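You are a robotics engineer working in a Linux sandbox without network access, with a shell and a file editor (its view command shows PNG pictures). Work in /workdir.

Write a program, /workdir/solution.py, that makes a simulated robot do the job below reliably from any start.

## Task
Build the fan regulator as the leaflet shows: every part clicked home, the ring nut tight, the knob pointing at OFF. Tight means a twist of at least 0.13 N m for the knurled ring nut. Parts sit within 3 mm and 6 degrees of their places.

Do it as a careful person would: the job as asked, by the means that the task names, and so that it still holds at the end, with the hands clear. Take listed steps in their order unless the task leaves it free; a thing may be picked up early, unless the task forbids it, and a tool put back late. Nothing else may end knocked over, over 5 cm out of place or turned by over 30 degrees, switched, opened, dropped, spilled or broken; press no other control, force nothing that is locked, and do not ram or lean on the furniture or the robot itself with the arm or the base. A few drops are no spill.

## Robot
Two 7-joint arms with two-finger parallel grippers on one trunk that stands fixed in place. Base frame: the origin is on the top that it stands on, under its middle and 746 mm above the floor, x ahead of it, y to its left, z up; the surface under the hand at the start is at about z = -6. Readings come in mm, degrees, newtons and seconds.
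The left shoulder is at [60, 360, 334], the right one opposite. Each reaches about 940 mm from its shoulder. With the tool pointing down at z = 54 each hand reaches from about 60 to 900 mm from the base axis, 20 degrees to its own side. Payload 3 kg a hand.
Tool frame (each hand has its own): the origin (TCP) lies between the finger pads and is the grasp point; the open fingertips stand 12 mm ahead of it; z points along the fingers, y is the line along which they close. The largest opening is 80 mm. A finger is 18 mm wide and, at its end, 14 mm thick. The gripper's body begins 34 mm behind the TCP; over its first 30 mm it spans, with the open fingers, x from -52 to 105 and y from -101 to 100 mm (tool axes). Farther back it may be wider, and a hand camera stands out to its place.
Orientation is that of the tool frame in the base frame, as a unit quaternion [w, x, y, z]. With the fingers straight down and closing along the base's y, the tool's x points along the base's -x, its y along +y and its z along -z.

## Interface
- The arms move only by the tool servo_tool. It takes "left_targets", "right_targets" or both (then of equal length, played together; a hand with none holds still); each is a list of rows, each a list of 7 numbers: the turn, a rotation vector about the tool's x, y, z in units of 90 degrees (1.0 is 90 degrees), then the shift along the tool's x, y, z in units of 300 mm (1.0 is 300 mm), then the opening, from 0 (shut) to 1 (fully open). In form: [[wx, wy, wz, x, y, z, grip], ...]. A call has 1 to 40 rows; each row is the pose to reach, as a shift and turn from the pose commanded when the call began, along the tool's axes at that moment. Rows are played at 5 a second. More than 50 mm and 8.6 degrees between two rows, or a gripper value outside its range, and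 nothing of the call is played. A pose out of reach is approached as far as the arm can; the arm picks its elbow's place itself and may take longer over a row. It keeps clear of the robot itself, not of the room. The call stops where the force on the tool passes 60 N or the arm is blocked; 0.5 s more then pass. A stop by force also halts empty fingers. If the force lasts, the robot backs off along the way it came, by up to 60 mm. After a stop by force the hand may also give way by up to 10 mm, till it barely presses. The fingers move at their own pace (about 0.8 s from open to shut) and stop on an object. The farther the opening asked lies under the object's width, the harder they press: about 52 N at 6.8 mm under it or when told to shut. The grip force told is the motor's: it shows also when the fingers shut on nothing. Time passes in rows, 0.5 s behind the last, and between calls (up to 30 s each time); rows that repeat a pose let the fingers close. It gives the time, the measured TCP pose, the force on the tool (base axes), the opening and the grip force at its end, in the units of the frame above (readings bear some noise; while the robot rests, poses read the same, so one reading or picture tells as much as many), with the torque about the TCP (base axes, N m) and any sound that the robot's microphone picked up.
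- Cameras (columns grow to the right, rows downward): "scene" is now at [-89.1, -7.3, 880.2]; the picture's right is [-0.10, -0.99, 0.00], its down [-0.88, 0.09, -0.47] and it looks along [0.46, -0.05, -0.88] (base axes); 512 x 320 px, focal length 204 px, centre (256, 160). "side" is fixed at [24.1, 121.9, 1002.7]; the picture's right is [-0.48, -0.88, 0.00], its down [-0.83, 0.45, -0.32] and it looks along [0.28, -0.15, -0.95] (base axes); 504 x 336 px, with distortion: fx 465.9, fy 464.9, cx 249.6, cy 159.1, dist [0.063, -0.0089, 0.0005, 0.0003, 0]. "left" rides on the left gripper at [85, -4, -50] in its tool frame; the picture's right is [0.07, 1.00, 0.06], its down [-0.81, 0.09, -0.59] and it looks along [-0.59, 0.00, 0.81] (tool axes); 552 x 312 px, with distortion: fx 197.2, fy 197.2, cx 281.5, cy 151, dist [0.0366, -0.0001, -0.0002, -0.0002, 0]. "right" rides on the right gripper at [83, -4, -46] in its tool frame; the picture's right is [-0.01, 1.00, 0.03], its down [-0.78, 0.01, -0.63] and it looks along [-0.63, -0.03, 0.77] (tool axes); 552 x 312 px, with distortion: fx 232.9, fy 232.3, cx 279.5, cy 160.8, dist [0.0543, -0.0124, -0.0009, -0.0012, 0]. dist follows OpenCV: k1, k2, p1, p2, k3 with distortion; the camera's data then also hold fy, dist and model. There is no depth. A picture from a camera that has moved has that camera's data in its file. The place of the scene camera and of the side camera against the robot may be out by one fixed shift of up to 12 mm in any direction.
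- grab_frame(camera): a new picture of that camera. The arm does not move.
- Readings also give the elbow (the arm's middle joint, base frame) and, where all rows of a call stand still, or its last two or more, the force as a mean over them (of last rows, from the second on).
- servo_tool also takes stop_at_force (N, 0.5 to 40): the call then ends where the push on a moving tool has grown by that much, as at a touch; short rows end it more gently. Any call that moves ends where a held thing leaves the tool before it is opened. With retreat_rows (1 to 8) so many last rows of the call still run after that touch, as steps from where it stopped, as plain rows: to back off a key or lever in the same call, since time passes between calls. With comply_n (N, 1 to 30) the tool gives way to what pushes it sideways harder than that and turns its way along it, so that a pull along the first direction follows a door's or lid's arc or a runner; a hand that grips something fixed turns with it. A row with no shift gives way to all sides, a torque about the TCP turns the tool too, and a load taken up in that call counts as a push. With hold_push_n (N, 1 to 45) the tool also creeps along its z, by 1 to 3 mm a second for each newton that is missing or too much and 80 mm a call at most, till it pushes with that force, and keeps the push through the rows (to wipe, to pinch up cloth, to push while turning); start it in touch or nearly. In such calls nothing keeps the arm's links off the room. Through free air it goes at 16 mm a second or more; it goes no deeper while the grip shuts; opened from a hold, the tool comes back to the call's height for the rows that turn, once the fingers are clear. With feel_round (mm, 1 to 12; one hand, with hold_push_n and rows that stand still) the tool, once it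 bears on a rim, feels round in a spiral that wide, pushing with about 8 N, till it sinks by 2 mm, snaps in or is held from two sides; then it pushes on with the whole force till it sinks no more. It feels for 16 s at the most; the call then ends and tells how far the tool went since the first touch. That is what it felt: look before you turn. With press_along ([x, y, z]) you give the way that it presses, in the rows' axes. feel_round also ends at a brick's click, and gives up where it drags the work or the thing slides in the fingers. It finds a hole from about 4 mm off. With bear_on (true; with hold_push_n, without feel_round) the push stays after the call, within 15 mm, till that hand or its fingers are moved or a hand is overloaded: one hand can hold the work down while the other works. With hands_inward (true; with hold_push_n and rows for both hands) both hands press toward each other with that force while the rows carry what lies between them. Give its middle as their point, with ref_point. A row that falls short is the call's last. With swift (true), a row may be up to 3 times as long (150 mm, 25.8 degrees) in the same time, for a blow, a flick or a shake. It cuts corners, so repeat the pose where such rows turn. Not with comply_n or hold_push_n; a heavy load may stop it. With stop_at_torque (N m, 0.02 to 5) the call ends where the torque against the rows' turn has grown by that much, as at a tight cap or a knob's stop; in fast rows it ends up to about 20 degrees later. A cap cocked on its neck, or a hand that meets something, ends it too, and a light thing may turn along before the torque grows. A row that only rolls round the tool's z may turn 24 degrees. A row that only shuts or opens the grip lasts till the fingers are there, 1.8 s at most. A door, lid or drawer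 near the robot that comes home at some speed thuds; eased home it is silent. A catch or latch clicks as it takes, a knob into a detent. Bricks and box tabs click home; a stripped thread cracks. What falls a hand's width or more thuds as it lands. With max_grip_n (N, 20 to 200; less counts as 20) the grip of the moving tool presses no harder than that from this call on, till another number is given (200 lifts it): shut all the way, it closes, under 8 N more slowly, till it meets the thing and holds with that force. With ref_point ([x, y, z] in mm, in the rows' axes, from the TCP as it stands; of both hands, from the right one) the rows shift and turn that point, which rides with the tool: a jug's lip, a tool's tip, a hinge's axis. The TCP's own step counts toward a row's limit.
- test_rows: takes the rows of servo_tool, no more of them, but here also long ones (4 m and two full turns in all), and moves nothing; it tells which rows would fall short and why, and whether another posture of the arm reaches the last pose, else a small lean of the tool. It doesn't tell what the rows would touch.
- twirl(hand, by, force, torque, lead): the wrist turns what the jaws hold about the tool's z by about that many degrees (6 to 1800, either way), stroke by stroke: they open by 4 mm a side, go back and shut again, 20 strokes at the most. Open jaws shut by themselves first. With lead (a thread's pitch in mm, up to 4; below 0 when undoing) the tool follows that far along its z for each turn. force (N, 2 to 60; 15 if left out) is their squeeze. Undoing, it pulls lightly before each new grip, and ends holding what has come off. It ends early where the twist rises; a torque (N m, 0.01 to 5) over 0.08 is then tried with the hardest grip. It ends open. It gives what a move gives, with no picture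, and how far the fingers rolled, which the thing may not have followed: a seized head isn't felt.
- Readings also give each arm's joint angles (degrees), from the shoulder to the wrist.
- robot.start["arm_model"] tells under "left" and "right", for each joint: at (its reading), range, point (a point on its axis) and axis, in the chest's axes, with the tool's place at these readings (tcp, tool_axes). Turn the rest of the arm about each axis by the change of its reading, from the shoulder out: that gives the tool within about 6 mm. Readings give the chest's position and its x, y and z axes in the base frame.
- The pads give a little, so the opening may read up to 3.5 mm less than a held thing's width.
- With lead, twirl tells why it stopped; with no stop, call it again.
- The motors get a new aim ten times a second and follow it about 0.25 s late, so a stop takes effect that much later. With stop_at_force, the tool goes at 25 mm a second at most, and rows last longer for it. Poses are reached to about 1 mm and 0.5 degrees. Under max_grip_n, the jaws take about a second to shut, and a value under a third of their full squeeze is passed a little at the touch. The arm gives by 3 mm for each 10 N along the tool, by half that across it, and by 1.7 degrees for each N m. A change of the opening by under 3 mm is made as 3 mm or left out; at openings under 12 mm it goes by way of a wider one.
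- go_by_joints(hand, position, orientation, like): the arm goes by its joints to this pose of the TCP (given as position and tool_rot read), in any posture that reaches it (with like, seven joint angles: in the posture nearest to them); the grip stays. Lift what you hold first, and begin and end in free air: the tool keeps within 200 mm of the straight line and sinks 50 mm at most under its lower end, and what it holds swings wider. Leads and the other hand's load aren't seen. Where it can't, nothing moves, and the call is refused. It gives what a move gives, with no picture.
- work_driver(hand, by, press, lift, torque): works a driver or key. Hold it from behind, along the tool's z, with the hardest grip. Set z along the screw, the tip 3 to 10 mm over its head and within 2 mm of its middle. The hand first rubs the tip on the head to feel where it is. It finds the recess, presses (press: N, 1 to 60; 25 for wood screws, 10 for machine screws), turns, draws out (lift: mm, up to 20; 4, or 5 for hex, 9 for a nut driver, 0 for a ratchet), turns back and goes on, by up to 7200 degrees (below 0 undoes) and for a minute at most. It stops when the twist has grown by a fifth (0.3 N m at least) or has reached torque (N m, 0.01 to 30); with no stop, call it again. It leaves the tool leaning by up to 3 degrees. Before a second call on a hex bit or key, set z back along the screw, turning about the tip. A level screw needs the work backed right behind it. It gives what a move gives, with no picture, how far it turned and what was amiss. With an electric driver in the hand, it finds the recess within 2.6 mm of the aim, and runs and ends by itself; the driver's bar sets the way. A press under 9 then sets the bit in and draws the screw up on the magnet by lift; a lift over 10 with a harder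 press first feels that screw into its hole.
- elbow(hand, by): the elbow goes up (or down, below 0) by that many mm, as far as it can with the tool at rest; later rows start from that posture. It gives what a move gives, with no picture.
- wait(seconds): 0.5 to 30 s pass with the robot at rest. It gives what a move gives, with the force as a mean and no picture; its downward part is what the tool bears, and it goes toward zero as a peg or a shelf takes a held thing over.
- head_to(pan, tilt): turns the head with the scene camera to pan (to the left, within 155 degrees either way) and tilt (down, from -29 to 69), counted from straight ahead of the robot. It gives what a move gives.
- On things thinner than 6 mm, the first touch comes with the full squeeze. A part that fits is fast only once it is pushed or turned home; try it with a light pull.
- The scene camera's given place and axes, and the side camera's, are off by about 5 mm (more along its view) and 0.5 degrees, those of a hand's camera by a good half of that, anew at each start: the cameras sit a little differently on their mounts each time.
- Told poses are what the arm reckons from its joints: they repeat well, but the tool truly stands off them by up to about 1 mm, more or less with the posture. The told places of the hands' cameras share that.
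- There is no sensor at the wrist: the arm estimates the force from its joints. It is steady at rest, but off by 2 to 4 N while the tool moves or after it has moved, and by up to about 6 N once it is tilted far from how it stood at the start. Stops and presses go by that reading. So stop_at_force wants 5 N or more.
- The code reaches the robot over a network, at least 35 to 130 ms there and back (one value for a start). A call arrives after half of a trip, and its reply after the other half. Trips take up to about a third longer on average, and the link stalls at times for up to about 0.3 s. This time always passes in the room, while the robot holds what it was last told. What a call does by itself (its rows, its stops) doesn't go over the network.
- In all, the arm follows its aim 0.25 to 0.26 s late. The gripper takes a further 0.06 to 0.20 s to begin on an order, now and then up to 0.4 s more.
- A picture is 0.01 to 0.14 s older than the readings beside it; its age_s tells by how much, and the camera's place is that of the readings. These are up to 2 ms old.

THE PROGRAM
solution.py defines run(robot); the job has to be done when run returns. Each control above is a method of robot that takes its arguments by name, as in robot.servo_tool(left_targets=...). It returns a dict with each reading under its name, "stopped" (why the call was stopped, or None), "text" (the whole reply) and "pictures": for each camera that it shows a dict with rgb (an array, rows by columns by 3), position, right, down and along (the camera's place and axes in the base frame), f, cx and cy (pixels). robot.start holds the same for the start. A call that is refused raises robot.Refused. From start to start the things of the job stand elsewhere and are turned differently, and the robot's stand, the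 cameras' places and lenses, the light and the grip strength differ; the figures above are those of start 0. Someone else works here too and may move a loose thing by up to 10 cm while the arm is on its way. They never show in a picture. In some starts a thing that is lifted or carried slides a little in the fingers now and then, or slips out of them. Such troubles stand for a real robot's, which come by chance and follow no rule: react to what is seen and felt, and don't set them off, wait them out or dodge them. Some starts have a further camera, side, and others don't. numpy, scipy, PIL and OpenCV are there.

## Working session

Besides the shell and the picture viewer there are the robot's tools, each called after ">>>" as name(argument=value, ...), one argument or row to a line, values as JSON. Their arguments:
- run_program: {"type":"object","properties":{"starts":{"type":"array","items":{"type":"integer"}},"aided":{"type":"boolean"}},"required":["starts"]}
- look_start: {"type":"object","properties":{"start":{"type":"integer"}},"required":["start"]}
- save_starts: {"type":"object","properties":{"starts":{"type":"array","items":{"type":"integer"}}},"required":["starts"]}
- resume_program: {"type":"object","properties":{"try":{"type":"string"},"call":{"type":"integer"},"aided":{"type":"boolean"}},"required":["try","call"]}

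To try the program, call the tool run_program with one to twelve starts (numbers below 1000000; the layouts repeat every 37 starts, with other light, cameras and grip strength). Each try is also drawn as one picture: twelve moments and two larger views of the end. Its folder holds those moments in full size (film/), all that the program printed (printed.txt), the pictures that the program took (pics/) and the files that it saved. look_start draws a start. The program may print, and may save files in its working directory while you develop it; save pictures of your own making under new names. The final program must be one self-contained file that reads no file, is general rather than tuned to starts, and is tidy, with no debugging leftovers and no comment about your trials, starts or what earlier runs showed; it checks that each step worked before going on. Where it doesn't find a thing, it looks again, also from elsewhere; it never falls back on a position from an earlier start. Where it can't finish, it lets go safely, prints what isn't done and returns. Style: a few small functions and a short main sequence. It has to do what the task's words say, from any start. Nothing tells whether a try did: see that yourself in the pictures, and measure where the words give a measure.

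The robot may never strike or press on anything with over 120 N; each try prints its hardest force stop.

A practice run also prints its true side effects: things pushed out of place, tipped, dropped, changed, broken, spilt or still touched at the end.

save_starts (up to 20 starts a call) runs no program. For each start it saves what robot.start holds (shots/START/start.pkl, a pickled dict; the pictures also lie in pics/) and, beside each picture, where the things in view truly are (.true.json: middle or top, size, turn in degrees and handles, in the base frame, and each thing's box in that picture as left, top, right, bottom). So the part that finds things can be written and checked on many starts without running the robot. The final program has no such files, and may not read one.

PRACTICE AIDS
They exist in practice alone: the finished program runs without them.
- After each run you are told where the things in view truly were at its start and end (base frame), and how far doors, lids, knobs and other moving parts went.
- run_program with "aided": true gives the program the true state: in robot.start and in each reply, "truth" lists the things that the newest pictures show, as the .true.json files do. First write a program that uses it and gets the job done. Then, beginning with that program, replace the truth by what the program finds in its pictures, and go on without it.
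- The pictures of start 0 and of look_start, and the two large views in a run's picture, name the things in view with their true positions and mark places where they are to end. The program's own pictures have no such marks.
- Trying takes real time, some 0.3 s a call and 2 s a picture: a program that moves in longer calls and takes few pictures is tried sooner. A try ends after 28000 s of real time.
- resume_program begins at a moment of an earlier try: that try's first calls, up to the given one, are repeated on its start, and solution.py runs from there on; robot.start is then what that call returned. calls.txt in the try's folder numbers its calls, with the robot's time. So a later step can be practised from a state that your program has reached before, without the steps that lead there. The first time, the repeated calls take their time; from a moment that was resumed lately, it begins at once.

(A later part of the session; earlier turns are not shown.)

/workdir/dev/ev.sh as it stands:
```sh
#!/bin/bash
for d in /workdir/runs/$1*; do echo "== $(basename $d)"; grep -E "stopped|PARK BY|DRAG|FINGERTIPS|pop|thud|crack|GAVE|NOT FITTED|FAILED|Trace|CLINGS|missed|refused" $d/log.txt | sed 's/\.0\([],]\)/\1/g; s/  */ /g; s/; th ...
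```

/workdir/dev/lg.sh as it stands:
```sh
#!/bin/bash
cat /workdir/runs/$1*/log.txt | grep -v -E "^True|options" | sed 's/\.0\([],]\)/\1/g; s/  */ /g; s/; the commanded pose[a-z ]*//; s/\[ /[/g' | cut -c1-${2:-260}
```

```bash
cd /workdir/dev && for s in 25 15 62; do ./lg.sh 046_start$s 200 | grep -vE " short |ELBOW| stock " | sed -n '/rotary switch t/,$p' | head -14; done
```

```text
rotary switch t248 call 140
 locate ['r28', 'r30'] q0.46 a0.96 err [-0.2 0.4 -0.3] tilt 107/107
 picked right tilt 25->62 cost -2.1 w 27.6/28.3 t289 call 162
 locate ['r31', 'r33'] q0.56 a0.60 err [-0.4 -0. -0.5] tilt 0/0 yaw 1
 picked right tilt 0->-0 cost -7.9 FINAL w 27.4/28.3 t337 call 188
FINAL GRASP
Traceback (most recent call last):
 File "solution.py", line 1735, in run
 try: run2(Spy(robot))
 ~~~~^^^^^^^^^^^^
 File "solution.py", line 1690, in run
 build(bench)
 ~~~~~^^^^^^^
 File "solution.py", line 1681, in build
rotary switch t229 call 137
 locate ['r28', 'r30'] q0.53 a1.00 err [0.6 0.1 -0.3] tilt 107/107
 picked right tilt 1->17 cost 2.5 w 26.9/28.1 t256 call 151
 locate ['r31', 'r33'] q0.59 a0.94 err [0.3 0. -0.5] tilt 90/90
 picked right tilt 50->-25 cost -3.1 w 28.0/28.1 t301 call 177
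 locate ['r34', 'r36'] q0.58 a0.59 err [0.6 0.2 -1.1] tilt 0/0 yaw -0
 picked right tilt 0->0 cost -7.9 FINAL w 27.2/28.1 t343 call 201
FINAL GRASP
Traceback (most recent call last):
 File "solution.py", line 1735, in run
 try: run2(Spy(robot))
 ~~~~^^^^^^^^^^^^
 File "solution.py", line 1690, in run
 build(bench)
rotary switch t230 call 131
 locate ['r28', 'r30'] q0.57 a0.92 err [-1.2 0.1 -1.4] tilt 90/90
 picked right tilt 25->50 cost -3.2 w 28.4/28.3 t272 call 155
 locate ['r31', 'r33'] q0.59 a0.45 err [-0.1 -0.3 -1. ] tilt 0/0 yaw -180
 picked right tilt 0->0 cost -7.9 FINAL w 27.3/28.3 t315 call 179
FINAL GRASP
Traceback (most recent call last):
 File "solution.py", line 1735, in run
 try: run2(Spy(robot))
 ~~~~^^^^^^^^^^^^
 File "solution.py", line 1690, in run
 build(bench)
 ~~~~~^^^^^^^
 File "solution.py", line 1681, in build
```

```bash
cd /workdir/dev && for d in ../runs/045_* ../runs/039_*; do echo "== $d"; ./lg.sh $(basename $d) 210 | sed -n '/^ring nut t/,/^knob t/p' | grep -E "touch|twirl|FINGER|press" | head -5; done; cat x7.py; cat x6.py
```

```text
== ../runs/045_start1
 touch [-0.5 -0.4 12.9] [-0.5 -0.5 1.2] 131 err [0.5 -0.3 -13.6] tilt 0/0 yaw 80
 twirl 300.0 [-0.4 -0.1 -1.71] [-1.7 -0.4 0.8] 19.4 132 [[358, -89, 61], -106, 0, [57, 64]]
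 twirl 300.0 [-0.7 -0.6 -1.33] [-1.2 0.1 0.5] 17.3 133 [[357, -89, 59], -48, 0, [56, 63]]
 twirl 300.0 [-1.1 -0.8 -1.05] [-1.7 -0.8 1.1] 43.1 134 [[357, -89, 58], 11, 0, [55, 62]]
 twirl 300.0 [-0.8 -0.7 -1.17] [-0.2 0.3 0.2] 22.9 135 [[357, -89, 57], 70, 0, [53, 61]]
== ../runs/045_start25
 touch [0.4 0.5 13.1] [1.2 -0.1 -1.4] 170 err [-0.4 0.4 -12.7] tilt 0/0 yaw -5
 twirl 0.0 aws are shut, and hold nothing [0.1 0. 0.1] [2.3 1. -0.7] -9.7 171 [[338, 10, 55], -82, 0, [51, 58]]
 twirl 0.0 aws are shut, and hold nothing [0.1 0.1 0.06] [2.7 1.1 -2.1] -10.0 172 [[338, 10, 55], -82, 0, [51, 58]]
 twirl 0.0 aws are shut, and hold nothing [0.1 0. 0.11] [2. 0.3 -2.4] -9.3 173 [[338, 10, 55], -82, 0, [51, 58]]
 twirl 0.0 aws are shut, and hold nothing [0.1 0.1 0.07] [1.7 -0.6 -2.6] -9.8 174 [[338, 10, 55], -82, 0, [51, 58]]
== ../runs/045_start29
 touch [-0.2 -0.1 12.9] [0.7 0.8 -0.6] 165 err [-0.3 -0.6 -12.9] tilt 0/0 yaw -8
 twirl 300.0 [-0.5 -0.9 -0.88] [0.6 1. -0.9] 29.5 166 [[306, 64, 59], -15, 0, [55, 62]]
 twirl 300.0 [-0.8 -1.2 -1.37] [0.7 -0.3 -1.2] 56.0 167 [[306, 64, 58], 46, 0, [54, 61]]
 twirl 300.0 [-1. -0.8 -1.96] [2.3 0.2 -1.8] 49.1 168 [[306, 64, 56], 106, 0, [53, 60]]
 twirl 300.0 [-1.3 -0.4 -0.85] [1.1 0. -1.1] 36.1 169 [[306, 64, 55], 166, 0, [51, 59]]
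== ../runs/045_start30
 touch [0.1 0.3 13.8] [-0.4 -0.8 -1.1] 126 err [-0.6 -0.9 -13. ] tilt 0/0 yaw 24
 twirl 300.0 [-0.9 0.5 -1.28] [-1.5 -0.6 0.5] 20.3 127 [[336, 36, 60], -45, 0, [56, 63]]
 twirl 300.0 [-1.1 1.2 -1.5] [0.1 0.8 0.6] 16.6 128 [[336, 36, 59], 14, 0, [55, 62]]
 twirl 300.0 [-0.4 1. -0.92] [-1.2 -0.3 -0.1] 43.6 129 [[336, 37, 57], 73, 0, [54, 61]]
 twirl 300.0 [-1.3 1.3 -0.94] [-0.9 -1.2 0.6] 31.1 130 [[336, 37, 56], 133, 0, [53, 60]]
== ../runs/045_start31
 touch [0.4 0.6 13.3] [-1.6 0.8 1.4] 118 err [-0.1 0.4 -12.8] tilt 0/0 yaw -140
 twirl 300.0 [-1.3 0.8 -0.91] [0.6 1. 1.7] 18.0 119 [[342, -23, 58], 121, 0, [55, 62]]
 twirl 300.0 [-2.2 0.6 -2.2] [-0.4 0.2 0.8] 16.2 120 [[342, -22, 57], 179, 0, [53, 61]]
 twirl 11.0 f its thread and is still held [-0.7 -0.6 0.81] [-0.4 1.2 1.4] 18.1 pop 121 [[344, -24, 58], 167, 1, [54, 62]]
 twirl 300.0 [-0.5 1.2 -1.23] [-0.7 -0.1 0.7] 45.8 pop 122 [[343, -23, 57], -133, 0, [53, 61]]
== ../runs/045_start32
 touch [0.3 -0.5 13.1] [-1. 0.7 3.9] 143 err [0.7 0.2 -12.5] tilt 0/1 yaw 21
 twirl 160.0 f its thread and is still held [-0.7 0.1 0.04] [-1.4 1.5 6.6] 33.0 pop 144 [[330, -77, 63], 75, 1, [59, 67]]
 twirl 300.0 [-0.8 0.7 -1.71] [-0.8 -0.1 2.9] 28.3 pop 145 [[330, -76, 62], 135, 0, [58, 66]]
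 twirl 300.0 [0.4 -0.1 -0.91] [-0.9 1.5 2.7] 52.0 pop 146 [[331, -77, 61], -165, 0, [57, 64]]
 twirl 300.0 [0.6 0. -1.4] [-0.2 -0.3 1.1] 32.8 pop 147 [[331, -76, 60], -105, 0, [56, 63]]
== ../runs/045_start33
 touch [0.2 0.6 13.9] [-1.2 -3. 0.5] 141 err [-0.8 -0.7 -13.9] tilt 0/0 yaw 89
 twirl 300.0 [-0.3 1.4 -1.14] [-1.4 -0.5 -1.8] 44.8 142 [[343, 6, 60], -105, 0, [56, 63]]
 twirl 300.0 [-0.6 0.1 -1.16] [-0.2 0.3 -0.5] 16.3 143 [[343, 5, 59], -44, 0, [55, 62]]
 twirl 300.0 [0.1 0.3 -1.29] [-1.5 -0.7 0.5] 43.4 144 [[343, 5, 57], 16, 0, [54, 61]]
 twirl 300.0 [-0.3 0.4 -1.01] [0. -1.4 0.1] 23.5 145 [[342, 5, 56], 76, 0, [53, 60]]
== ../runs/045_start34
 touch [-0.1 -0.2 13.3] [1.4 -2.7 1.1] 165 err [-0. 1. -12.7] tilt 0/0 yaw -159
 twirl 300.0 [-0.7 -0.5 -1.98] [0.1 -1.5 1.3] 20.1 166 [[370, 103, 62], 131, 0, [58, 65]]
 twirl 300.0 [-0.2 0.1 -0.82] [1.4 -1.9 0.6] 17.1 167 [[370, 103, 60], -169, 0, [57, 64]]
 twirl 300.0 [-0.7 -0.3 -1.26] [0.7 -1. 0.6] 40.7 168 [[370, 103, 59], -109, 0, [56, 63]]
 twirl 300.0 [-1.1 -0.6 -0.29] [0.3 -0.9 0. ] 34.4 169 [[370, 103, 58], -49, 0, [55, 62]]
== ../runs/045_start35
 touch [-0.3 -0.2 14. ] [1.5 -0.2 -0.9] 174 err [0.5 0.2 -13.6] tilt 0/1 yaw 6
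 twirl 300.0 [-0.1 -0.5 0.13] [0.7 1.3 -0.7] -35.1 175 [[364, -8, 59], -46, 0, [55, 62]]
 twirl 300.0 [0. -0.9 -0.75] [-0.1 1.2 -1. ] -10.0 176 [[364, -8, 57], 11, 0, [54, 61]]
 twirl 300.0 [-0.2 -1. -1.33] [1.4 1.9 -0.8] 0.9 177 [[364, -8, 56], 71, 0, [53, 60]]
 twirl 300.0 [-1. -0.1 -1.41] [0.7 2.2 -2.6] -17.3 178 [[363, -8, 55], 131, 0, [51, 59]]
== ../runs/045_start36
 touch [-0.3 0.6 13.3] [-1.4 0.5 -0.7] 133 err [-0.2 -0.8 -14.6] tilt 0/180 yaw -108
 twirl 300.0 [-0.2 0. -0.73] [-1.9 0.1 -0.3] 18.9 134 [[346, 29, 58], 80, 180, [54, 62]]
 twirl 300.0 [-0.9 0.4 -2. ] [-1. -0.1 0.4] 16.5 135 [[346, 29, 57], 139, 180, [53, 60]]
 twirl 170.0 f its thread and is still held [0.1 -0.4 -0.48] [-1.7 -0.8 0.1] 18.8 pop 136 [[347, 28, 57], -33, 180, [54, 61]]
 twirl 300.0 [-0.6 0.6 -0.79] [-0.4 -1. -1.4] 42.3 pop 137 [[346, 29, 56], 27, 180, [52, 60]]
== ../runs/045_start37
 touch [0.4 -0.1 13.2] [1. 0.7 1.9] 138 err [0.3 0. -13.2] tilt 0/0 yaw 31
 twirl 300.0 [-0.4 1. -0.94] [-1.5 0.4 1. ] 29.7 139 [[352, -7, 56], -58, 0, [53, 60]]
 twirl 300.0 [-0.6 0.3 -1.38] [0.4 1.2 -0.8] 22.9 140 [[352, -7, 55], 1, 0, [52, 59]]
 twirl 300.0 [0.1 0.4 -0.93] [-0.2 1.7 -0.5] 46.1 141 [[352, -7, 54], 61, 0, [51, 57]]
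 twirl 300.0 [-0.2 0.2 -1.08] [-0.9 2.2 1.1] 22.3 142 [[352, -7, 53], 121, 0, [49, 56]]
== ../runs/045_start6
 touch [-0.4 -0.1 13.4] [-1.2 1.3 -0.6] 123 err [0.4 1. -14.6] tilt 0/0 yaw -76
 twirl 60.0 f its thread and is still held [-2.6 2.7 0.27] [-0.8 1. 0.1] -0.6 pop 124 [[310, 181, 58], -72, 0, [55, 62]]
 twirl 300.0 [2. 2.5 -0.6] [-1. 0.3 0.7] 11.5 pop snap 125 [[310, 181, 57], -12, 0, [54, 61]]
 twirl 300.0 [2.3 2.8 -0.63] [-0.2 0. -0.8] -9.9 pop snap 126 [[310, 181, 56], 49, 0, [52, 59]]
 twirl 300.0 [1.2 2.6 -0.16] [0. 1.4 0.6] 1.0 pop snap 127 [[309, 181, 55], 107, 0, [51, 58]]
== ../runs/039_start10
 touch [0.3 0. 13.9] [1.9 -1. 0.5] 156 err [-0.2 0.8 -13.6] tilt 0/0 yaw 132
 twirl 300.0 [0. 0.1 -1.05] [0.4 0.1 1.5] 19.0 157 [[331, 5, 61], -155, 0, [57, 64]]
 twirl 300.0 [0.5 0. -0.82] [-0.1 1.4 0.7] 18.2 158 [[331, 5, 59], -94, 0, [56, 63]]
 twirl 300.0 [0.4 0.5 -0.68] [1.5 3. 1.1] 44.3 159 [[332, 5, 58], -33, 0, [54, 62]]
 twirl 300.0 [-0.2 0.3 -1.35] [1.1 -1.1 0. ] 22.3 160 [[332, 5, 57], 27, 0, [53, 61]]
== ../runs/039_start20
 touch [-0.5 0. 13. ] [-0.7 1.6 3.3] 171 err [-0. -0.6 -12.5] tilt 0/1 yaw 92
 twirl 300.0 [-0.6 -0.9 -1.03] [0. 1.3 2.7] 22.1 172 [[323, 143, 62], -114, 0, [58, 66]]
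 twirl 300.0 [-1.6 -1.1 -0.28] [-1.5 0. 3.4] 61.3 173 [[322, 143, 61], -54, 0, [57, 65]]
 twirl 300.0 [-1.5 -0.8 -1.94] [0.1 -0.6 2.1] 52.1 174 [[322, 143, 60], 6, 0, [56, 63]]
 twirl 300.0 [-0.7 -1.1 -1.59] [-1.7 1.8 2.7] 42.5 175 [[323, 143, 58], 65, 0, [55, 62]]
== ../runs/039_start21
 touch [0.2 0.3 13.8] [-0.4 0.9 -0.9] 123 err [0.4 0. -13.7] tilt 0/0 yaw 126
 twirl 300.0 [-0.1 0.2 -1.72] [-0.6 -1.4 -1.4] 18.9 124 [[371, 101, 62], -165, 0, [59, 66]]
 twirl 300.0 [-0.8 0.5 -2.41] [-0.9 -0.3 -1.7] 16.0 125 [[370, 102, 61], -105, 0, [58, 65]]
 twirl 300.0 [0. -0.1 -1.7] [-0.9 0.5 -0.9] 41.1 126 [[370, 101, 60], -45, 0, [56, 64]]
 twirl 300.0 [-1. 0.4 -1.59] [0.1 -0.4 -1.7] 33.5 127 [[370, 101, 59], 14, 0, [55, 62]]
== ../runs/039_start22
 touch [-0. -0.1 13.4] [-4.3 -0.3 1.7] 155 err [0.2 -0.2 -13.8] tilt 0/0 yaw -146
 twirl 300.0 [0. 0.2 -1.31] [-2.9 -0.5 0.6] 27.8 156 [[363, -41, 63], 119, 0, [60, 67]]
 twirl 300.0 [0. 0.7 -1.79] [-3.6 -0.9 2.3] 21.8 157 [[363, -40, 62], 180, 0, [58, 66]]
 twirl 300.0 [0.3 1.2 -0.67] [-5.1 -0.8 1.9] 45.0 158 [[364, -39, 61], -121, 0, [57, 65]]
 twirl 300.0 [-0.7 0.6 -1.66] [-3. -1.8 1.6] 23.2 159 [[363, -40, 60], -60, 0, [56, 63]]
== ../runs/039_start23
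 touch [0.4 -0.6 13.8] [-0.2 -1.4 -0.4] 123 err [1. 1.5 -14.3] tilt 0/0 yaw -59
 twirl 300.0 [-0.5 -0.8 -1.63] [-0.2 -1.7 -0.6] 33.6 124 [[345, 34, 60], 35, 0, [56, 64]]
 twirl 300.0 [-0.4 0.2 -0.73] [-0.6 -0.5 -1.5] 26.6 125 [[345, 34, 59], 94, 0, [55, 62]]
 twirl 300.0 [-0.4 -0.6 -1.83] [0.3 -1.4 -0.8] 47.7 126 [[345, 34, 58], 154, 0, [54, 61]]
 twirl 300.0 [0. -0.1 -1.03] [-0.4 -1.7 -0.6] 26.7 127 [[345, 34, 56], -146, 0, [53, 60]]
== ../runs/039_start24
 touch [-0.5 -0.7 13.4] [0. -2.4 0.9] 140 err [0.8 -1. -13.1] tilt 0/0 yaw 17
 twirl 300.0 [0.4 -0.4 -0.84] [0.5 0.4 -1.1] 18.9 141 [[339, 10, 57], -59, 0, [54, 61]]
 twirl 300.0 [1. -0.8 -0.86] [-0.3 -0.7 -0.8] 16.9 142 [[339, 10, 56], 0, 0, [52, 59]]
 twirl 300.0 [0.4 -0.1 -0.98] [-0.3 -1.5 1.9] 43.0 143 [[338, 11, 55], 60, 0, [51, 58]]
 twirl 300.0 [0. 0.5 -0.8] [0.5 -1.1 -0.4] 22.6 144 [[338, 11, 54], 120, 0, [50, 57]]
== ../runs/039_start25
 touch [-0.1 0.4 13.7] [1.7 0.5 -1.7] 175 err [0.1 0.6 -12.5] tilt 0/0 yaw -139
 twirl 0.0 aws are shut, and hold nothing [0.2 0.4 -0.54] [1.8 -0.3 -1.7] -11.4 176 [[337, 12, 55], 50, 0, [51, 58]]
 twirl 0.0 aws are shut, and hold nothing [-0.2 0.2 0.06] [3.2 0.2 -2.7] -10.7 177 [[337, 12, 55], 50, 0, [51, 58]]
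 twirl 0.0 aws are shut, and hold nothing [-0.2 0.1 -0.04] [3.2 0.5 -2.7] -11.0 178 [[337, 12, 55], 50, 0, [51, 58]]
 twirl 0.0 aws are shut, and hold nothing [0.6 0. -0.24] [2.2 -0.3 -3.2] -11.4 179 [[337, 12, 55], 50, 0, [51, 58]]
== ../runs/039_start26
 touch [-0.6 0.3 13.4] [1. 1. -0.7] 120 err [-0. -0.5 -13.6] tilt 0/0 yaw -169
 twirl 300.0 [0.4 -0.9 -0.39] [0.5 0.5 -0.4] -20.1 121 [[350, -43, 63], 129, 0, [59, 67]]
 twirl 300.0 [0.3 -0.6 -0.65] [0.9 0.5 0. ] -12.4 122 [[350, -43, 62], -171, 0, [58, 66]]
 twirl 300.0 [0.2 -0.4 -0.82] [1.1 1.3 0.1] -4.7 123 [[350, -43, 61], -111, 0, [57, 64]]
 twirl 300.0 [0. -0.5 -0.68] [0.2 -0.3 -0.2] -20.1 124 [[349, -43, 59], -51, 0, [56, 63]]
== ../runs/039_start27
 touch [-0.2 -0.1 12.9] [0.3 -0.3 0.5] 153 err [-0.1 -0.7 -12.1] tilt 0/0 yaw 162
 twirl 300.0 [0.4 -0.8 -1.58] [-0.1 1.8 0.3] -16.3 154 [[355, 163, 59], 171, 0, [55, 62]]
 twirl 300.0 [0.9 -1.5 -1. ] [-1.1 -0.8 -0.4] -0.2 155 [[355, 162, 57], -128, 0, [54, 61]]
 twirl 300.0 [0.6 -0.4 -1.23] [0.2 0.7 -0.2] 11.1 156 [[355, 163, 56], -68, 0, [53, 60]]
 twirl 300.0 [-0.6 -0.9 -1.35] [-0.3 -0.4 0.3] -10.1 157 [[354, 163, 55], -8, 0, [52, 59]]
== ../runs/039_start28
 touch [-0.6 -0.5 13.2] [2.2 -0.3 -1.1] 138 err [0.8 0.1 -13. ] tilt 0/0 yaw -45
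 twirl 300.0 [-0.1 -0.2 -1.13] [0.3 0.3 -2.3] 37.4 139 [[353, 165, 64], 20, 0, [60, 68]]
 twirl 300.0 [-0.4 0.5 -1.32] [0.9 -0.7 -2. ] 58.4 140 [[353, 166, 63], 79, 0, [59, 66]]
 twirl 300.0 [-0.4 0.1 -1.02] [-0.4 0.5 -1.4] 53.0 141 [[353, 166, 61], 139, 0, [58, 65]]
 twirl 300.0 [0.2 0.2 -1.11] [0.2 0.5 -2.1] 42.0 142 [[354, 166, 60], -161, 0, [57, 64]]
== ../runs/039_start6
 touch [-0.1 0.1 13.1] [-0.9 1.2 1.4] 127 err [-0.5 0.8 -14.3] tilt 0/0 yaw 144
 twirl 21.0 f its thread and is still held [0. -0.1 -0.14] [0.6 1.3 0.6] 7.0 pop 128 [[310, 182, 59], 108, 1, [55, 62]]
 FINGERTIPS rotary switch
 press 79.9/4 74.2/48 74.1/53 NO CLICK
 FINGERTIPS dial plate
== ../runs/039_start8
 touch [-0.3 -0.2 13.2] [-0.8 1.6 0.6] 148 err [0.5 -0.6 -13.1] tilt 0/0 yaw 148
 twirl 300.0 [-0.3 -0.2 -1.15] [-0.9 1.6 -0.1] 19.3 149 [[329, 23, 53], 167, 0, [50, 57]]
 twirl 300.0 [-1. 0. -1.16] [-1.1 0.6 0.5] 16.8 150 [[328, 23, 52], -133, 0, [49, 56]]
 twirl 300.0 [-0.4 -0.6 -1.37] [-1.2 1.4 1.6] 42.9 151 [[329, 23, 51], -74, 0, [47, 55]]
 twirl 300.0 [-0.2 -0.3 -1.07] [-1.7 2.2 0.1] 22.1 152 [[329, 23, 50], -15, 0, [46, 53]]
import numpy as np
from scipy.spatial.transform import Rotation as Ro
f=open('log.txt','w')
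def log(*a): print(*a,file=f,flush=True)
S={}; H='right'
def pose(r):
    w,x,y,z=r[H+'_tool_rot']; return np.array(r[H+'_position']),Ro.from_quat([x,y,z,w])
def go(robot,p,R,step,grip=0,**kw):
    p0,R0=pose(S['r']); d=R0.inv().apply(p-p0); w=(R0.inv()*R).as_rotvec(degrees=True)
    n=int(max(np.linalg.norm(d)/step,np.linalg.norm(w)/8))+1
    S['r']=r=robot.servo_tool(**{H+'_targets':[[*(w*(k+1)/n/90),*(d*(k+1)/n/300),grip] for k in range(n)]},**kw)
    if r.get('heard'): log('      heard',r['heard'],r[H+'_position'],r[H+'_width'],r[H+'_contact_force'])
    return r
def run(robot):
    S['r']=robot.start; top,R0=pose(robot.start); Z=np.array([0,0,1.])
    def T(tag):
        r=robot.grab_frame(camera=H); q=S['r']; log(' ',tag,q[H+'_position'],q[H+'_contact_force'],q[H+'_width'],[(t['centre'],t['foot_top_z'],t['yaw'],t['tilt']) for t in r['truth'] if t['name'] in('small capacitor',)],q.get('heard') or '',(q['stopped'] or '')[:26])
    T('start')
    go(robot,top+20*Z,R0,10,grip=.27); T('up')
    go(robot,top,R0,10,grip=.27); T('down')
    go(robot,top,R0,10); T('shut')
    go(robot,top,R0,10,grip=.3); T('open')
    go(robot,top+20*Z,R0,10,grip=.3); T('up')
    go(robot,top-4*Z,R0,3,grip=.3,stop_at_force=8); T('press')
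    go(robot,pose(S['r'])[0],R0,10,grip=.6); T('open')
    go(robot,top+20*Z,R0,10,grip=.6); T('up')
import numpy as np
from scipy.spatial.transform import Rotation as Ro
f=open('log.txt','w')
def log(*a): print(*a,file=f,flush=True)
S={}; H='right'
def pose(r):
    w,x,y,z=r[H+'_tool_rot']; return np.array(r[H+'_position']),Ro.from_quat([x,y,z,w])
def go(robot,p,R,step,grip=0,**kw):
    p0,R0=pose(S['r']); d=R0.inv().apply(p-p0); w=(R0.inv()*R).as_rotvec(degrees=True)
    n=int(max(np.linalg.norm(d)/step,np.linalg.norm(w)/8))+1
    S['r']=r=robot.servo_tool(**{H+'_targets':[[*(w*(k+1)/n/90),*(d*(k+1)/n/300),grip] for k in range(n)]},**kw)
    if r.get('heard'): log('      heard',r['heard'],r[H+'_position'],r[H+'_width'],r[H+'_contact_force'])
    return r
def run(robot):
    S['r']=robot.start; top,R0=pose(robot.start); Z=np.array([0,0,1.])
    def T(tag):
        r=robot.grab_frame(camera=H); q=S['r']; log(' ',tag,q[H+'_position'],q[H+'_contact_force'],q[H+'_width'],[(t['centre'][:2],t['foot_top_z'],t['yaw'],t['tilt']) for t in r['truth'] if t['name'] in('knurled ring nut','rotary switch')],q.get('heard') or '',q.get('fingers rolled',''),(q['stopped'] or '')[:26])
    T('start')
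    for d in [(0,1,0),(0,-1,0),(1,0,0),(-1,0,0),(0,0,1)]:
        d=np.array(d,float)
        go(robot,top,R0,3,grip=.42); go(robot,top,R0,3); out=[S['r'].get('heard') or '']
        for k in range(1,9):
            r=go(robot,top+0.8*k*d,R0,1); out.append('%.1f/%.1f'%((pose(r)[0]-top)@d,np.dot(r[H+'_contact_force'],d)))
            if r.get('heard'): out+=[r['heard'],r[H+'_contact_force']]; break
        log(d,*out); T('')
        go(robot,top,R0,1); go(robot,top,R0,3,grip=.42); go(robot,top+24*Z,R0,8,grip=.42); go(robot,top+24*Z,R0,8)
        r=go(robot,top+5*Z,R0,2.5,stop_at_force=6); out=[r[H+'_position'][2],r.get('heard')]
        for _ in range(6):
            if r.get('heard') or r[H+'_contact_force'][2]>40: break
            r=go(robot,pose(r)[0]-2.5*Z,R0,1.5); out+=[r[H+'_contact_force'][2],r.get('heard') or '']
        log('press',*out); go(robot,top+30*Z,R0,4); go(robot,top+24*Z,R0,4,grip=.42)
```

```bash
cd /workdir/dev && cat sp.sh; for s in 31 36; do echo == $s; n=$(grep -n twirl ../runs/045_start$s/spy.txt | head -1 | cut -d: -f1); sed -n "$((n-6)),$((n+22))p" ../runs/045_start$s/spy.txt | sed 's/_targets//; s/; the commanded pose[a-z ]*//' | cut -c1-330; done
```

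```text
#!/bin/bash
awk -v a=$2 -v b=$3 '$1>=a && $1<=b' /workdir/runs/$1/spy.txt | sed "s/  */ /g; s/\[ /[/g; s/servo_tool //; s/'[a-z]*_targets': //; s/, /,/g" | cut -c1-${4:-230}
== 31
680 t1153 servo_tool l {'left': 1} [344.1, -23.1, 93.8] [-0.4, -0.6, -0.4] [0.0, 0.14, -0.14] 20.0 50.8 [79, 16, -24, 141, 15, 25, -11]  
682 t1154 servo_tool l {'left': 1, 'stop_at_force': 8} [344.1, -22.9, 88.1] [-1.1, 0.4, 0.4] [-0.03, 0.13, 0.02] 20.0 50.6 [78, 17, -23, 141, 16, 24, -12]  
683 t1155 servo_tool l {'left': 1} [344.2, -22.9, 88.9] [-1.5, 0.5, 0.0] [-0.05, 0.07, 0.0] 20.0 50.9 [79, 17, -23, 141, 16, 24, -11]  
684 t1157 servo_tool l {'left': 6, 'stop_at_force': 6} [344.8, -23.2, 74.0] [-1.6, 0.8, 1.4] [-0.08, -0.06, 0.1] 20.0 51.1 [77, 19, -21, 141, 18, 22, -13]  
686 t1158 servo_tool l {'left': 1} [344.7, -23.2, 74.0] [-1.3, 0.8, 1.6] [-0.08, -0.02, 0.11] 34.0 0.2 [77, 19, -21, 141, 18, 22, -13]  
687 t1159 servo_tool l {'left': 1, 'stop_at_force': 8} [344.5, -23.0, 69.6] [0.2, 0.1, 0.8] [-0.07, 0.24, 0.11] 34.0 0.0 [77, 20, -20, 141, 19, 21, -14]  
688 t1178 twirl l {'by': 300, 'force': 30, 'torque': 0.25, 'lead': np.float64(1.4493919562363016)} [343.5, -22.4, 68.6] [0.6, 1.0, 1.7] [-0.25, 0.07, -0.03] 32.1 0.1 [33, 20, 18, 141, -17, 22, -108]  {'fingers rolled': 300.0, 'strokes': 3}
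690 t1179 servo_tool l {'left': 1} [343.4, -22.4, 68.5] [0.5, 1.0, 1.7] [-0.24, 0.05, -0.03] 32.1 0.0 [33, 20, 18, 141, -17, 22, -108]  
691 t1180 servo_tool l {'left': 1, 'stop_at_force': 8} [344.9, -22.6, 67.8] [-0.2, 0.5, 1.3] [-0.23, 0.12, 0.03] 32.1 0.1 [32, 20, 18, 141, -17, 21, -108]  
692 t1180 servo_tool l {'left': 1} [344.7, -23.1, 68.1] [-0.4, 0.0, 0.8] [-0.16, 0.07, 0.03] 32.1 0.1 [33, 20, 18, 141, -17, 21, -108]  
693 t1208 twirl l {'by': 300, 'force': 30, 'torque': 0.25, 'lead': np.float64(1.4493919562363016)} [342.6, -22.6, 66.1] [-0.4, 0.2, 0.8] [0.11, 0.13, -0.13] 32.1 0.0 [35, 20, 16, 141, -15, 20, -50]  {'fingers rolled': 300.0, 'strokes': 4}
695 t1209 servo_tool l {'left': 1} [342.6, -22.6, 66.1] [-0.4, 0.2, 0.9] [0.11, 0.12, -0.12] 32.1 0.0 [35, 20, 16, 141, -15, 20, -50]  
696 t1210 servo_tool l {'left': 1, 'stop_at_force': 8} [345.0, -22.8, 67.5] [-0.8, 1.1, 1.1] [-0.13, -0.03, -0.11] 32.1 0.1 [35, 20, 16, 141, -15, 21, -50]  
697 t1211 servo_tool l {'left': 1} [344.9, -22.9, 67.6] [-0.9, 1.2, 1.1] [-0.14, -0.03, -0.12] 32.1 0.1 [35, 20, 16, 141, -15, 21, -50]  
698 t1212 servo_tool l {'left': 1} [344.9, -22.9, 67.5] [-0.8, 1.2, 1.1] [-0.13, -0.02, -0.12] 32.1 0.1 [35, 20, 16, 141, -15, 21, -50]  
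699 t1212 servo_tool l {'left': 1} [345.0, -22.6, 66.4] [-0.3, 0.9, 0.9] [-0.19, 0.07, -0.06] 32.1 0.0 [35, 20, 16, 141, -15, 21, -49]  
700 t1213 servo_tool l {'left': 1} [344.9, -23.8, 67.4] [-0.4, 1.3, -0.2] [-0.21, 0.05, -0.15] 32.1 0.0 [35, 20, 16, 140, -15, 21, -49]  
701 t1217 twirl l {'by': 300, 'force': 30, 'torque': 0.25, 'lead': np.float64(1.4493919562363016)} [344.1, -23.8, 67.9] [-0.4, 1.2, 1.4] [-0.09, 0.01, 0.0] 20.0 29.9 [33, 20, 18, 140, -18, 22, -59] it has come off its thread and is still held {'heard': 'pop', 'fingers rolled': 11.0, 'strokes': 1}
703 t1218 servo_tool l {'left': 1} [344.1, -23.8, 67.8] [-0.5, 0.9, 0.7] [-0.1, 0.0, 0.0] 34.0 0.0 [33, 20, 18, 140, -18, 22, -59]  
704 t1219 servo_tool l {'left': 1, 'stop_at_force': 8} [345.1, -23.8, 67.1] [-1.9, 1.7, 0.2] [-0.26, -0.13, 0.07] 34.0 0.1 [32, 20, 18, 140, -17, 21, -59]  
705 t1220 servo_tool l {'left': 1} [345.3, -22.9, 67.1] [-1.6, 1.3, -0.3] [-0.17, -0.16, 0.07] 34.0 0.0 [32, 20, 18, 140, -17, 21, -59]  
706 t1221 servo_tool l {'left': 1} [344.3, -22.8, 66.9] [-0.8, 0.1, 0.3] [-0.07, -0.09, 0.07] 34.0 0.1 [32, 20, 18, 141, -17, 21, -59]  
707 t1221 servo_tool l {'left': 1} [345.4, -22.9, 66.7] [0.1, 0.1, 1.4] [-0.08, 0.05, 0.08] 34.0 0.0 [32, 20, 18, 140, -17, 21, -59]  
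708 t1222 servo_tool l {'left': 1} [344.2, -23.7, 66.8] [-0.3, -0.3, 1.4] [0.05, 0.05, 0.05] 34.0 0.0 [32, 20, 18, 140, -17, 21, -59]  
709 t1241 twirl l {'by': 300, 'force': 30, 'torque': 0.25, 'lead': np.float64(1.4493919562363016)} [344.3, -22.0, 65.7] [-0.7, -0.1, 0.7] [-0.01, -0.02, 0.0] 32.1 0.0 [1, 29, 46, 138, -46, 28, -159]  {'fingers rolled': 300.0, 'strokes': 3}
711 t1242 servo_tool l {'left': 1} [344.3, -22.1, 65.7] [-0.7, 0.0, 0.7] [-0.01, -0.02, 0.01] 32.1 0.0 [1, 29, 46, 138, -46, 28, -159]  
712 t1244 elbow l {'by': 150} [344.2, -22.2, 65.8] [-0.1, 1.0, 0.2] [-0.08, 0.08, -0.02] 32.1 0.0 [17, 23, 32, 140, -31, 23, -170]  
713 t1244 servo_tool l {'left': 1, 'stop_at_force': 8} [345.4, -22.1, 65.7] [-0.5, -0.3, -0.4] [0.0, 0.04, -0.02] 32.1 0.0 [17, 23, 32, 140, -31, 23, -170]  
714 t1245 servo_tool l {'left': 1} [345.1, -23.3, 65.7] [-0.1, 0.1, 0.0] [-0.04, 0.08, 0.01] 32.1 0.1 [18, 23, 31, 139, -32, 24, -169]  
== 36
820 t1375 servo_tool l {'left': 1, 'stop_at_force': 8} [346.5, 27.6, 88.3] [-1.2, 0.3, 0.1] [-0.08, 0.0, 0.1] 20.8 34.9 [68, 12, -17, 149, 9, 21, -6]  
821 t1376 servo_tool l {'left': 1} [346.4, 27.8, 88.2] [-1.2, 0.1, 0.4] [-0.06, 0.0, 0.11] 20.8 34.5 [68, 12, -17, 149, 9, 21, -6]  
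822 t1377 servo_tool l {'left': 1} [346.4, 27.9, 88.1] [-0.7, 0.3, 1.1] [-0.08, 0.11, 0.1] 20.8 35.1 [68, 12, -17, 149, 10, 20, -7]  
823 t1379 servo_tool l {'left': 6, 'stop_at_force': 6} [347.3, 28.6, 73.4] [-1.4, 0.5, -0.7] [-0.11, -0.14, -0.05] 20.8 35.4 [66, 14, -15, 148, 12, 18, -10]  
825 t1380 servo_tool l {'left': 1} [347.4, 28.6, 73.5] [-1.3, 0.5, -0.5] [-0.1, -0.13, -0.05] 33.8 0.1 [66, 14, -15, 148, 12, 18, -10]  
826 t1381 servo_tool l {'left': 1, 'stop_at_force': 8} [347.4, 28.9, 69.1] [-1.0, -0.2, -0.3] [0.04, -0.09, -0.1] 33.8 0.0 [66, 15, -14, 148, 13, 18, -10]  
827 t1400 twirl l {'by': 300, 'force': 30, 'torque': 0.25, 'lead': np.float64(1.4664745192089517)} [347.1, 28.6, 68.2] [-1.9, 0.1, -0.3] [-0.08, -0.12, 0.08] 32.5 0.1 [27, 16, 19, 148, -18, 18, -108]  {'fingers rolled': 300.0, 'strokes': 3}
829 t1401 servo_tool l {'left': 1} [347.1, 28.7, 68.2] [-1.9, 0.1, -0.3] [-0.08, -0.12, 0.07] 32.5 0.1 [27, 16, 19, 148, -18, 18, -108]  
830 t1402 servo_tool l {'left': 1, 'stop_at_force': 8} [347.2, 28.6, 68.2] [-2.0, -0.4, -0.5] [0.07, -0.14, 0.1] 32.5 0.0 [26, 16, 20, 148, -16, 18, -109]  
831 t1403 servo_tool l {'left': 1} [346.9, 28.5, 67.2] [-2.0, -0.7, -0.5] [0.12, -0.11, 0.09] 32.5 0.1 [26, 16, 20, 148, -17, 18, -109]  
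832 t1404 servo_tool l {'left': 1} [347.8, 28.7, 67.7] [-1.3, -0.4, 0.3] [0.09, 0.01, 0.15] 32.5 0.0 [27, 16, 19, 148, -18, 17, -108]  
833 t1405 servo_tool l {'left': 1} [347.7, 28.6, 67.7] [-1.2, -0.5, 0.5] [0.1, 0.02, 0.14] 32.5 0.1 [27, 16, 19, 148, -18, 17, -108]  
834 t1432 twirl l {'by': 300, 'force': 30, 'torque': 0.25, 'lead': np.float64(1.4664745192089517)} [346.4, 29.0, 65.7] [-1.0, -0.1, 0.4] [0.08, -0.06, -0.07] 32.5 0.1 [30, 16, 16, 148, -16, 17, -49]  {'fingers rolled': 300.0, 'strokes': 4}
836 t1433 servo_tool l {'left': 1} [346.4, 29.0, 65.7] [-0.9, -0.1, 0.4] [0.08, -0.03, -0.07] 32.5 0.0 [30, 16, 16, 148, -16, 17, -49]  
837 t1434 servo_tool l {'left': 1, 'stop_at_force': 8} [347.3, 28.9, 66.9] [-1.0, -0.1, 0.2] [0.08, -0.08, -0.01] 32.5 0.0 [30, 16, 17, 148, -15, 17, -50]  
838 t1435 servo_tool l {'left': 1} [347.1, 28.0, 66.7] [-0.5, 0.3, 0.1] [0.05, -0.02, -0.01] 32.5 0.1 [30, 16, 17, 148, -15, 17, -50]  
839 t1436 servo_tool l {'left': 1} [347.3, 28.3, 66.7] [-0.8, 0.1, 0.3] [0.03, -0.09, -0.01] 32.5 0.1 [30, 16, 16, 148, -16, 18, -49]  
840 t1436 servo_tool l {'left': 1} [347.4, 28.4, 66.6] [-0.9, -0.2, 0.4] [0.08, 0.0, 0.05] 32.5 0.1 [29, 16, 17, 148, -14, 18, -50]  
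841 t1452 twirl l {'by': 300, 'force': 30, 'torque': 0.25, 'lead': np.float64(1.4664745192089517)} [347.4, 28.2, 66.0] [-1.7, -0.8, 0.1] [-0.04, -0.16, 0.05] 20.5 27.1 [27, 16, 19, 148, -16, 18, -40] it has come off its thread and is still held {'heard': 'pop', 'fingers rolled': 170.0, 'strokes': 3}
843 t1454 servo_tool l {'left': 1} [347.4, 28.2, 65.9] [-1.6, -0.8, 0.1] [-0.04, -0.16, 0.05] 33.5 0.2 [27, 16, 19, 148, -16, 18, -40]  
844 t1454 servo_tool l {'left': 1, 'stop_at_force': 8} [347.2, 28.1, 66.0] [-1.4, -0.2, 0.5] [-0.02, -0.13, 0.02] 33.5 0.0 [28, 16, 18, 148, -17, 18, -39]  
845 t1455 servo_tool l {'left': 1} [347.4, 29.0, 65.8] [-1.6, -0.2, 0.4] [-0.06, -0.15, -0.01] 33.5 0.1 [28, 16, 18, 148, -17, 17, -39]  
846 t1474 twirl l {'by': 300, 'force': 30, 'torque': 0.25, 'lead': np.float64(1.4664745192089517)} [346.7, 29.2, 65.0] [-0.4, -1.0, -1.4] [0.05, -0.1, -0.06] 32.5 0.0 [-1, 22, 42, 146, -43, 22, -141]  {'fingers rolled': 300.0, 'strokes': 3}
848 t1475 servo_tool l {'left': 1} [346.7, 29.2, 65.0] [-0.5, -1.0, -1.4] [0.06, -0.12, -0.06] 32.5 0.0 [-1, 22, 42, 146, -43, 22, -141]  
849 t1477 elbow l {'by': 150} [346.7, 29.0, 65.1] [-1.1, -1.3, -0.2] [0.13, -0.11, -0.02] 32.5 0.1 [40, 15, 8, 148, -8, 16, -166]  
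850 t1478 servo_tool l {'left': 1, 'stop_at_force': 8} [346.7, 28.9, 64.1] [-1.0, -1.7, 0.3] [0.18, -0.15, -0.06] 32.5 0.0 [40, 16, 8, 148, -8, 16, -165]  
851 t1479 servo_tool l {'left': 1} [348.0, 28.9, 65.3] [-0.1, -1.5, 0.9] [0.18, -0.08, 0.0] 32.5 0.1 [39, 16, 8, 148, -7, 17, -166]  
852 t1480 servo_tool l {'left': 1} [346.9, 28.7, 64.2] [0.1, -1.4, 0.1] [0.19, -0.08, 0.02] 32.5 0.0 [39, 16, 8, 148, -8, 17, -166]  
853 t1480 servo_tool l {'left': 1} [347.0, 28.7, 64.3] [0.1, -1.4, 0.1] [0.2, -0.07, 0.03] 32.5 0.1 [39, 16, 8, 148, -8, 17, -166]  
```

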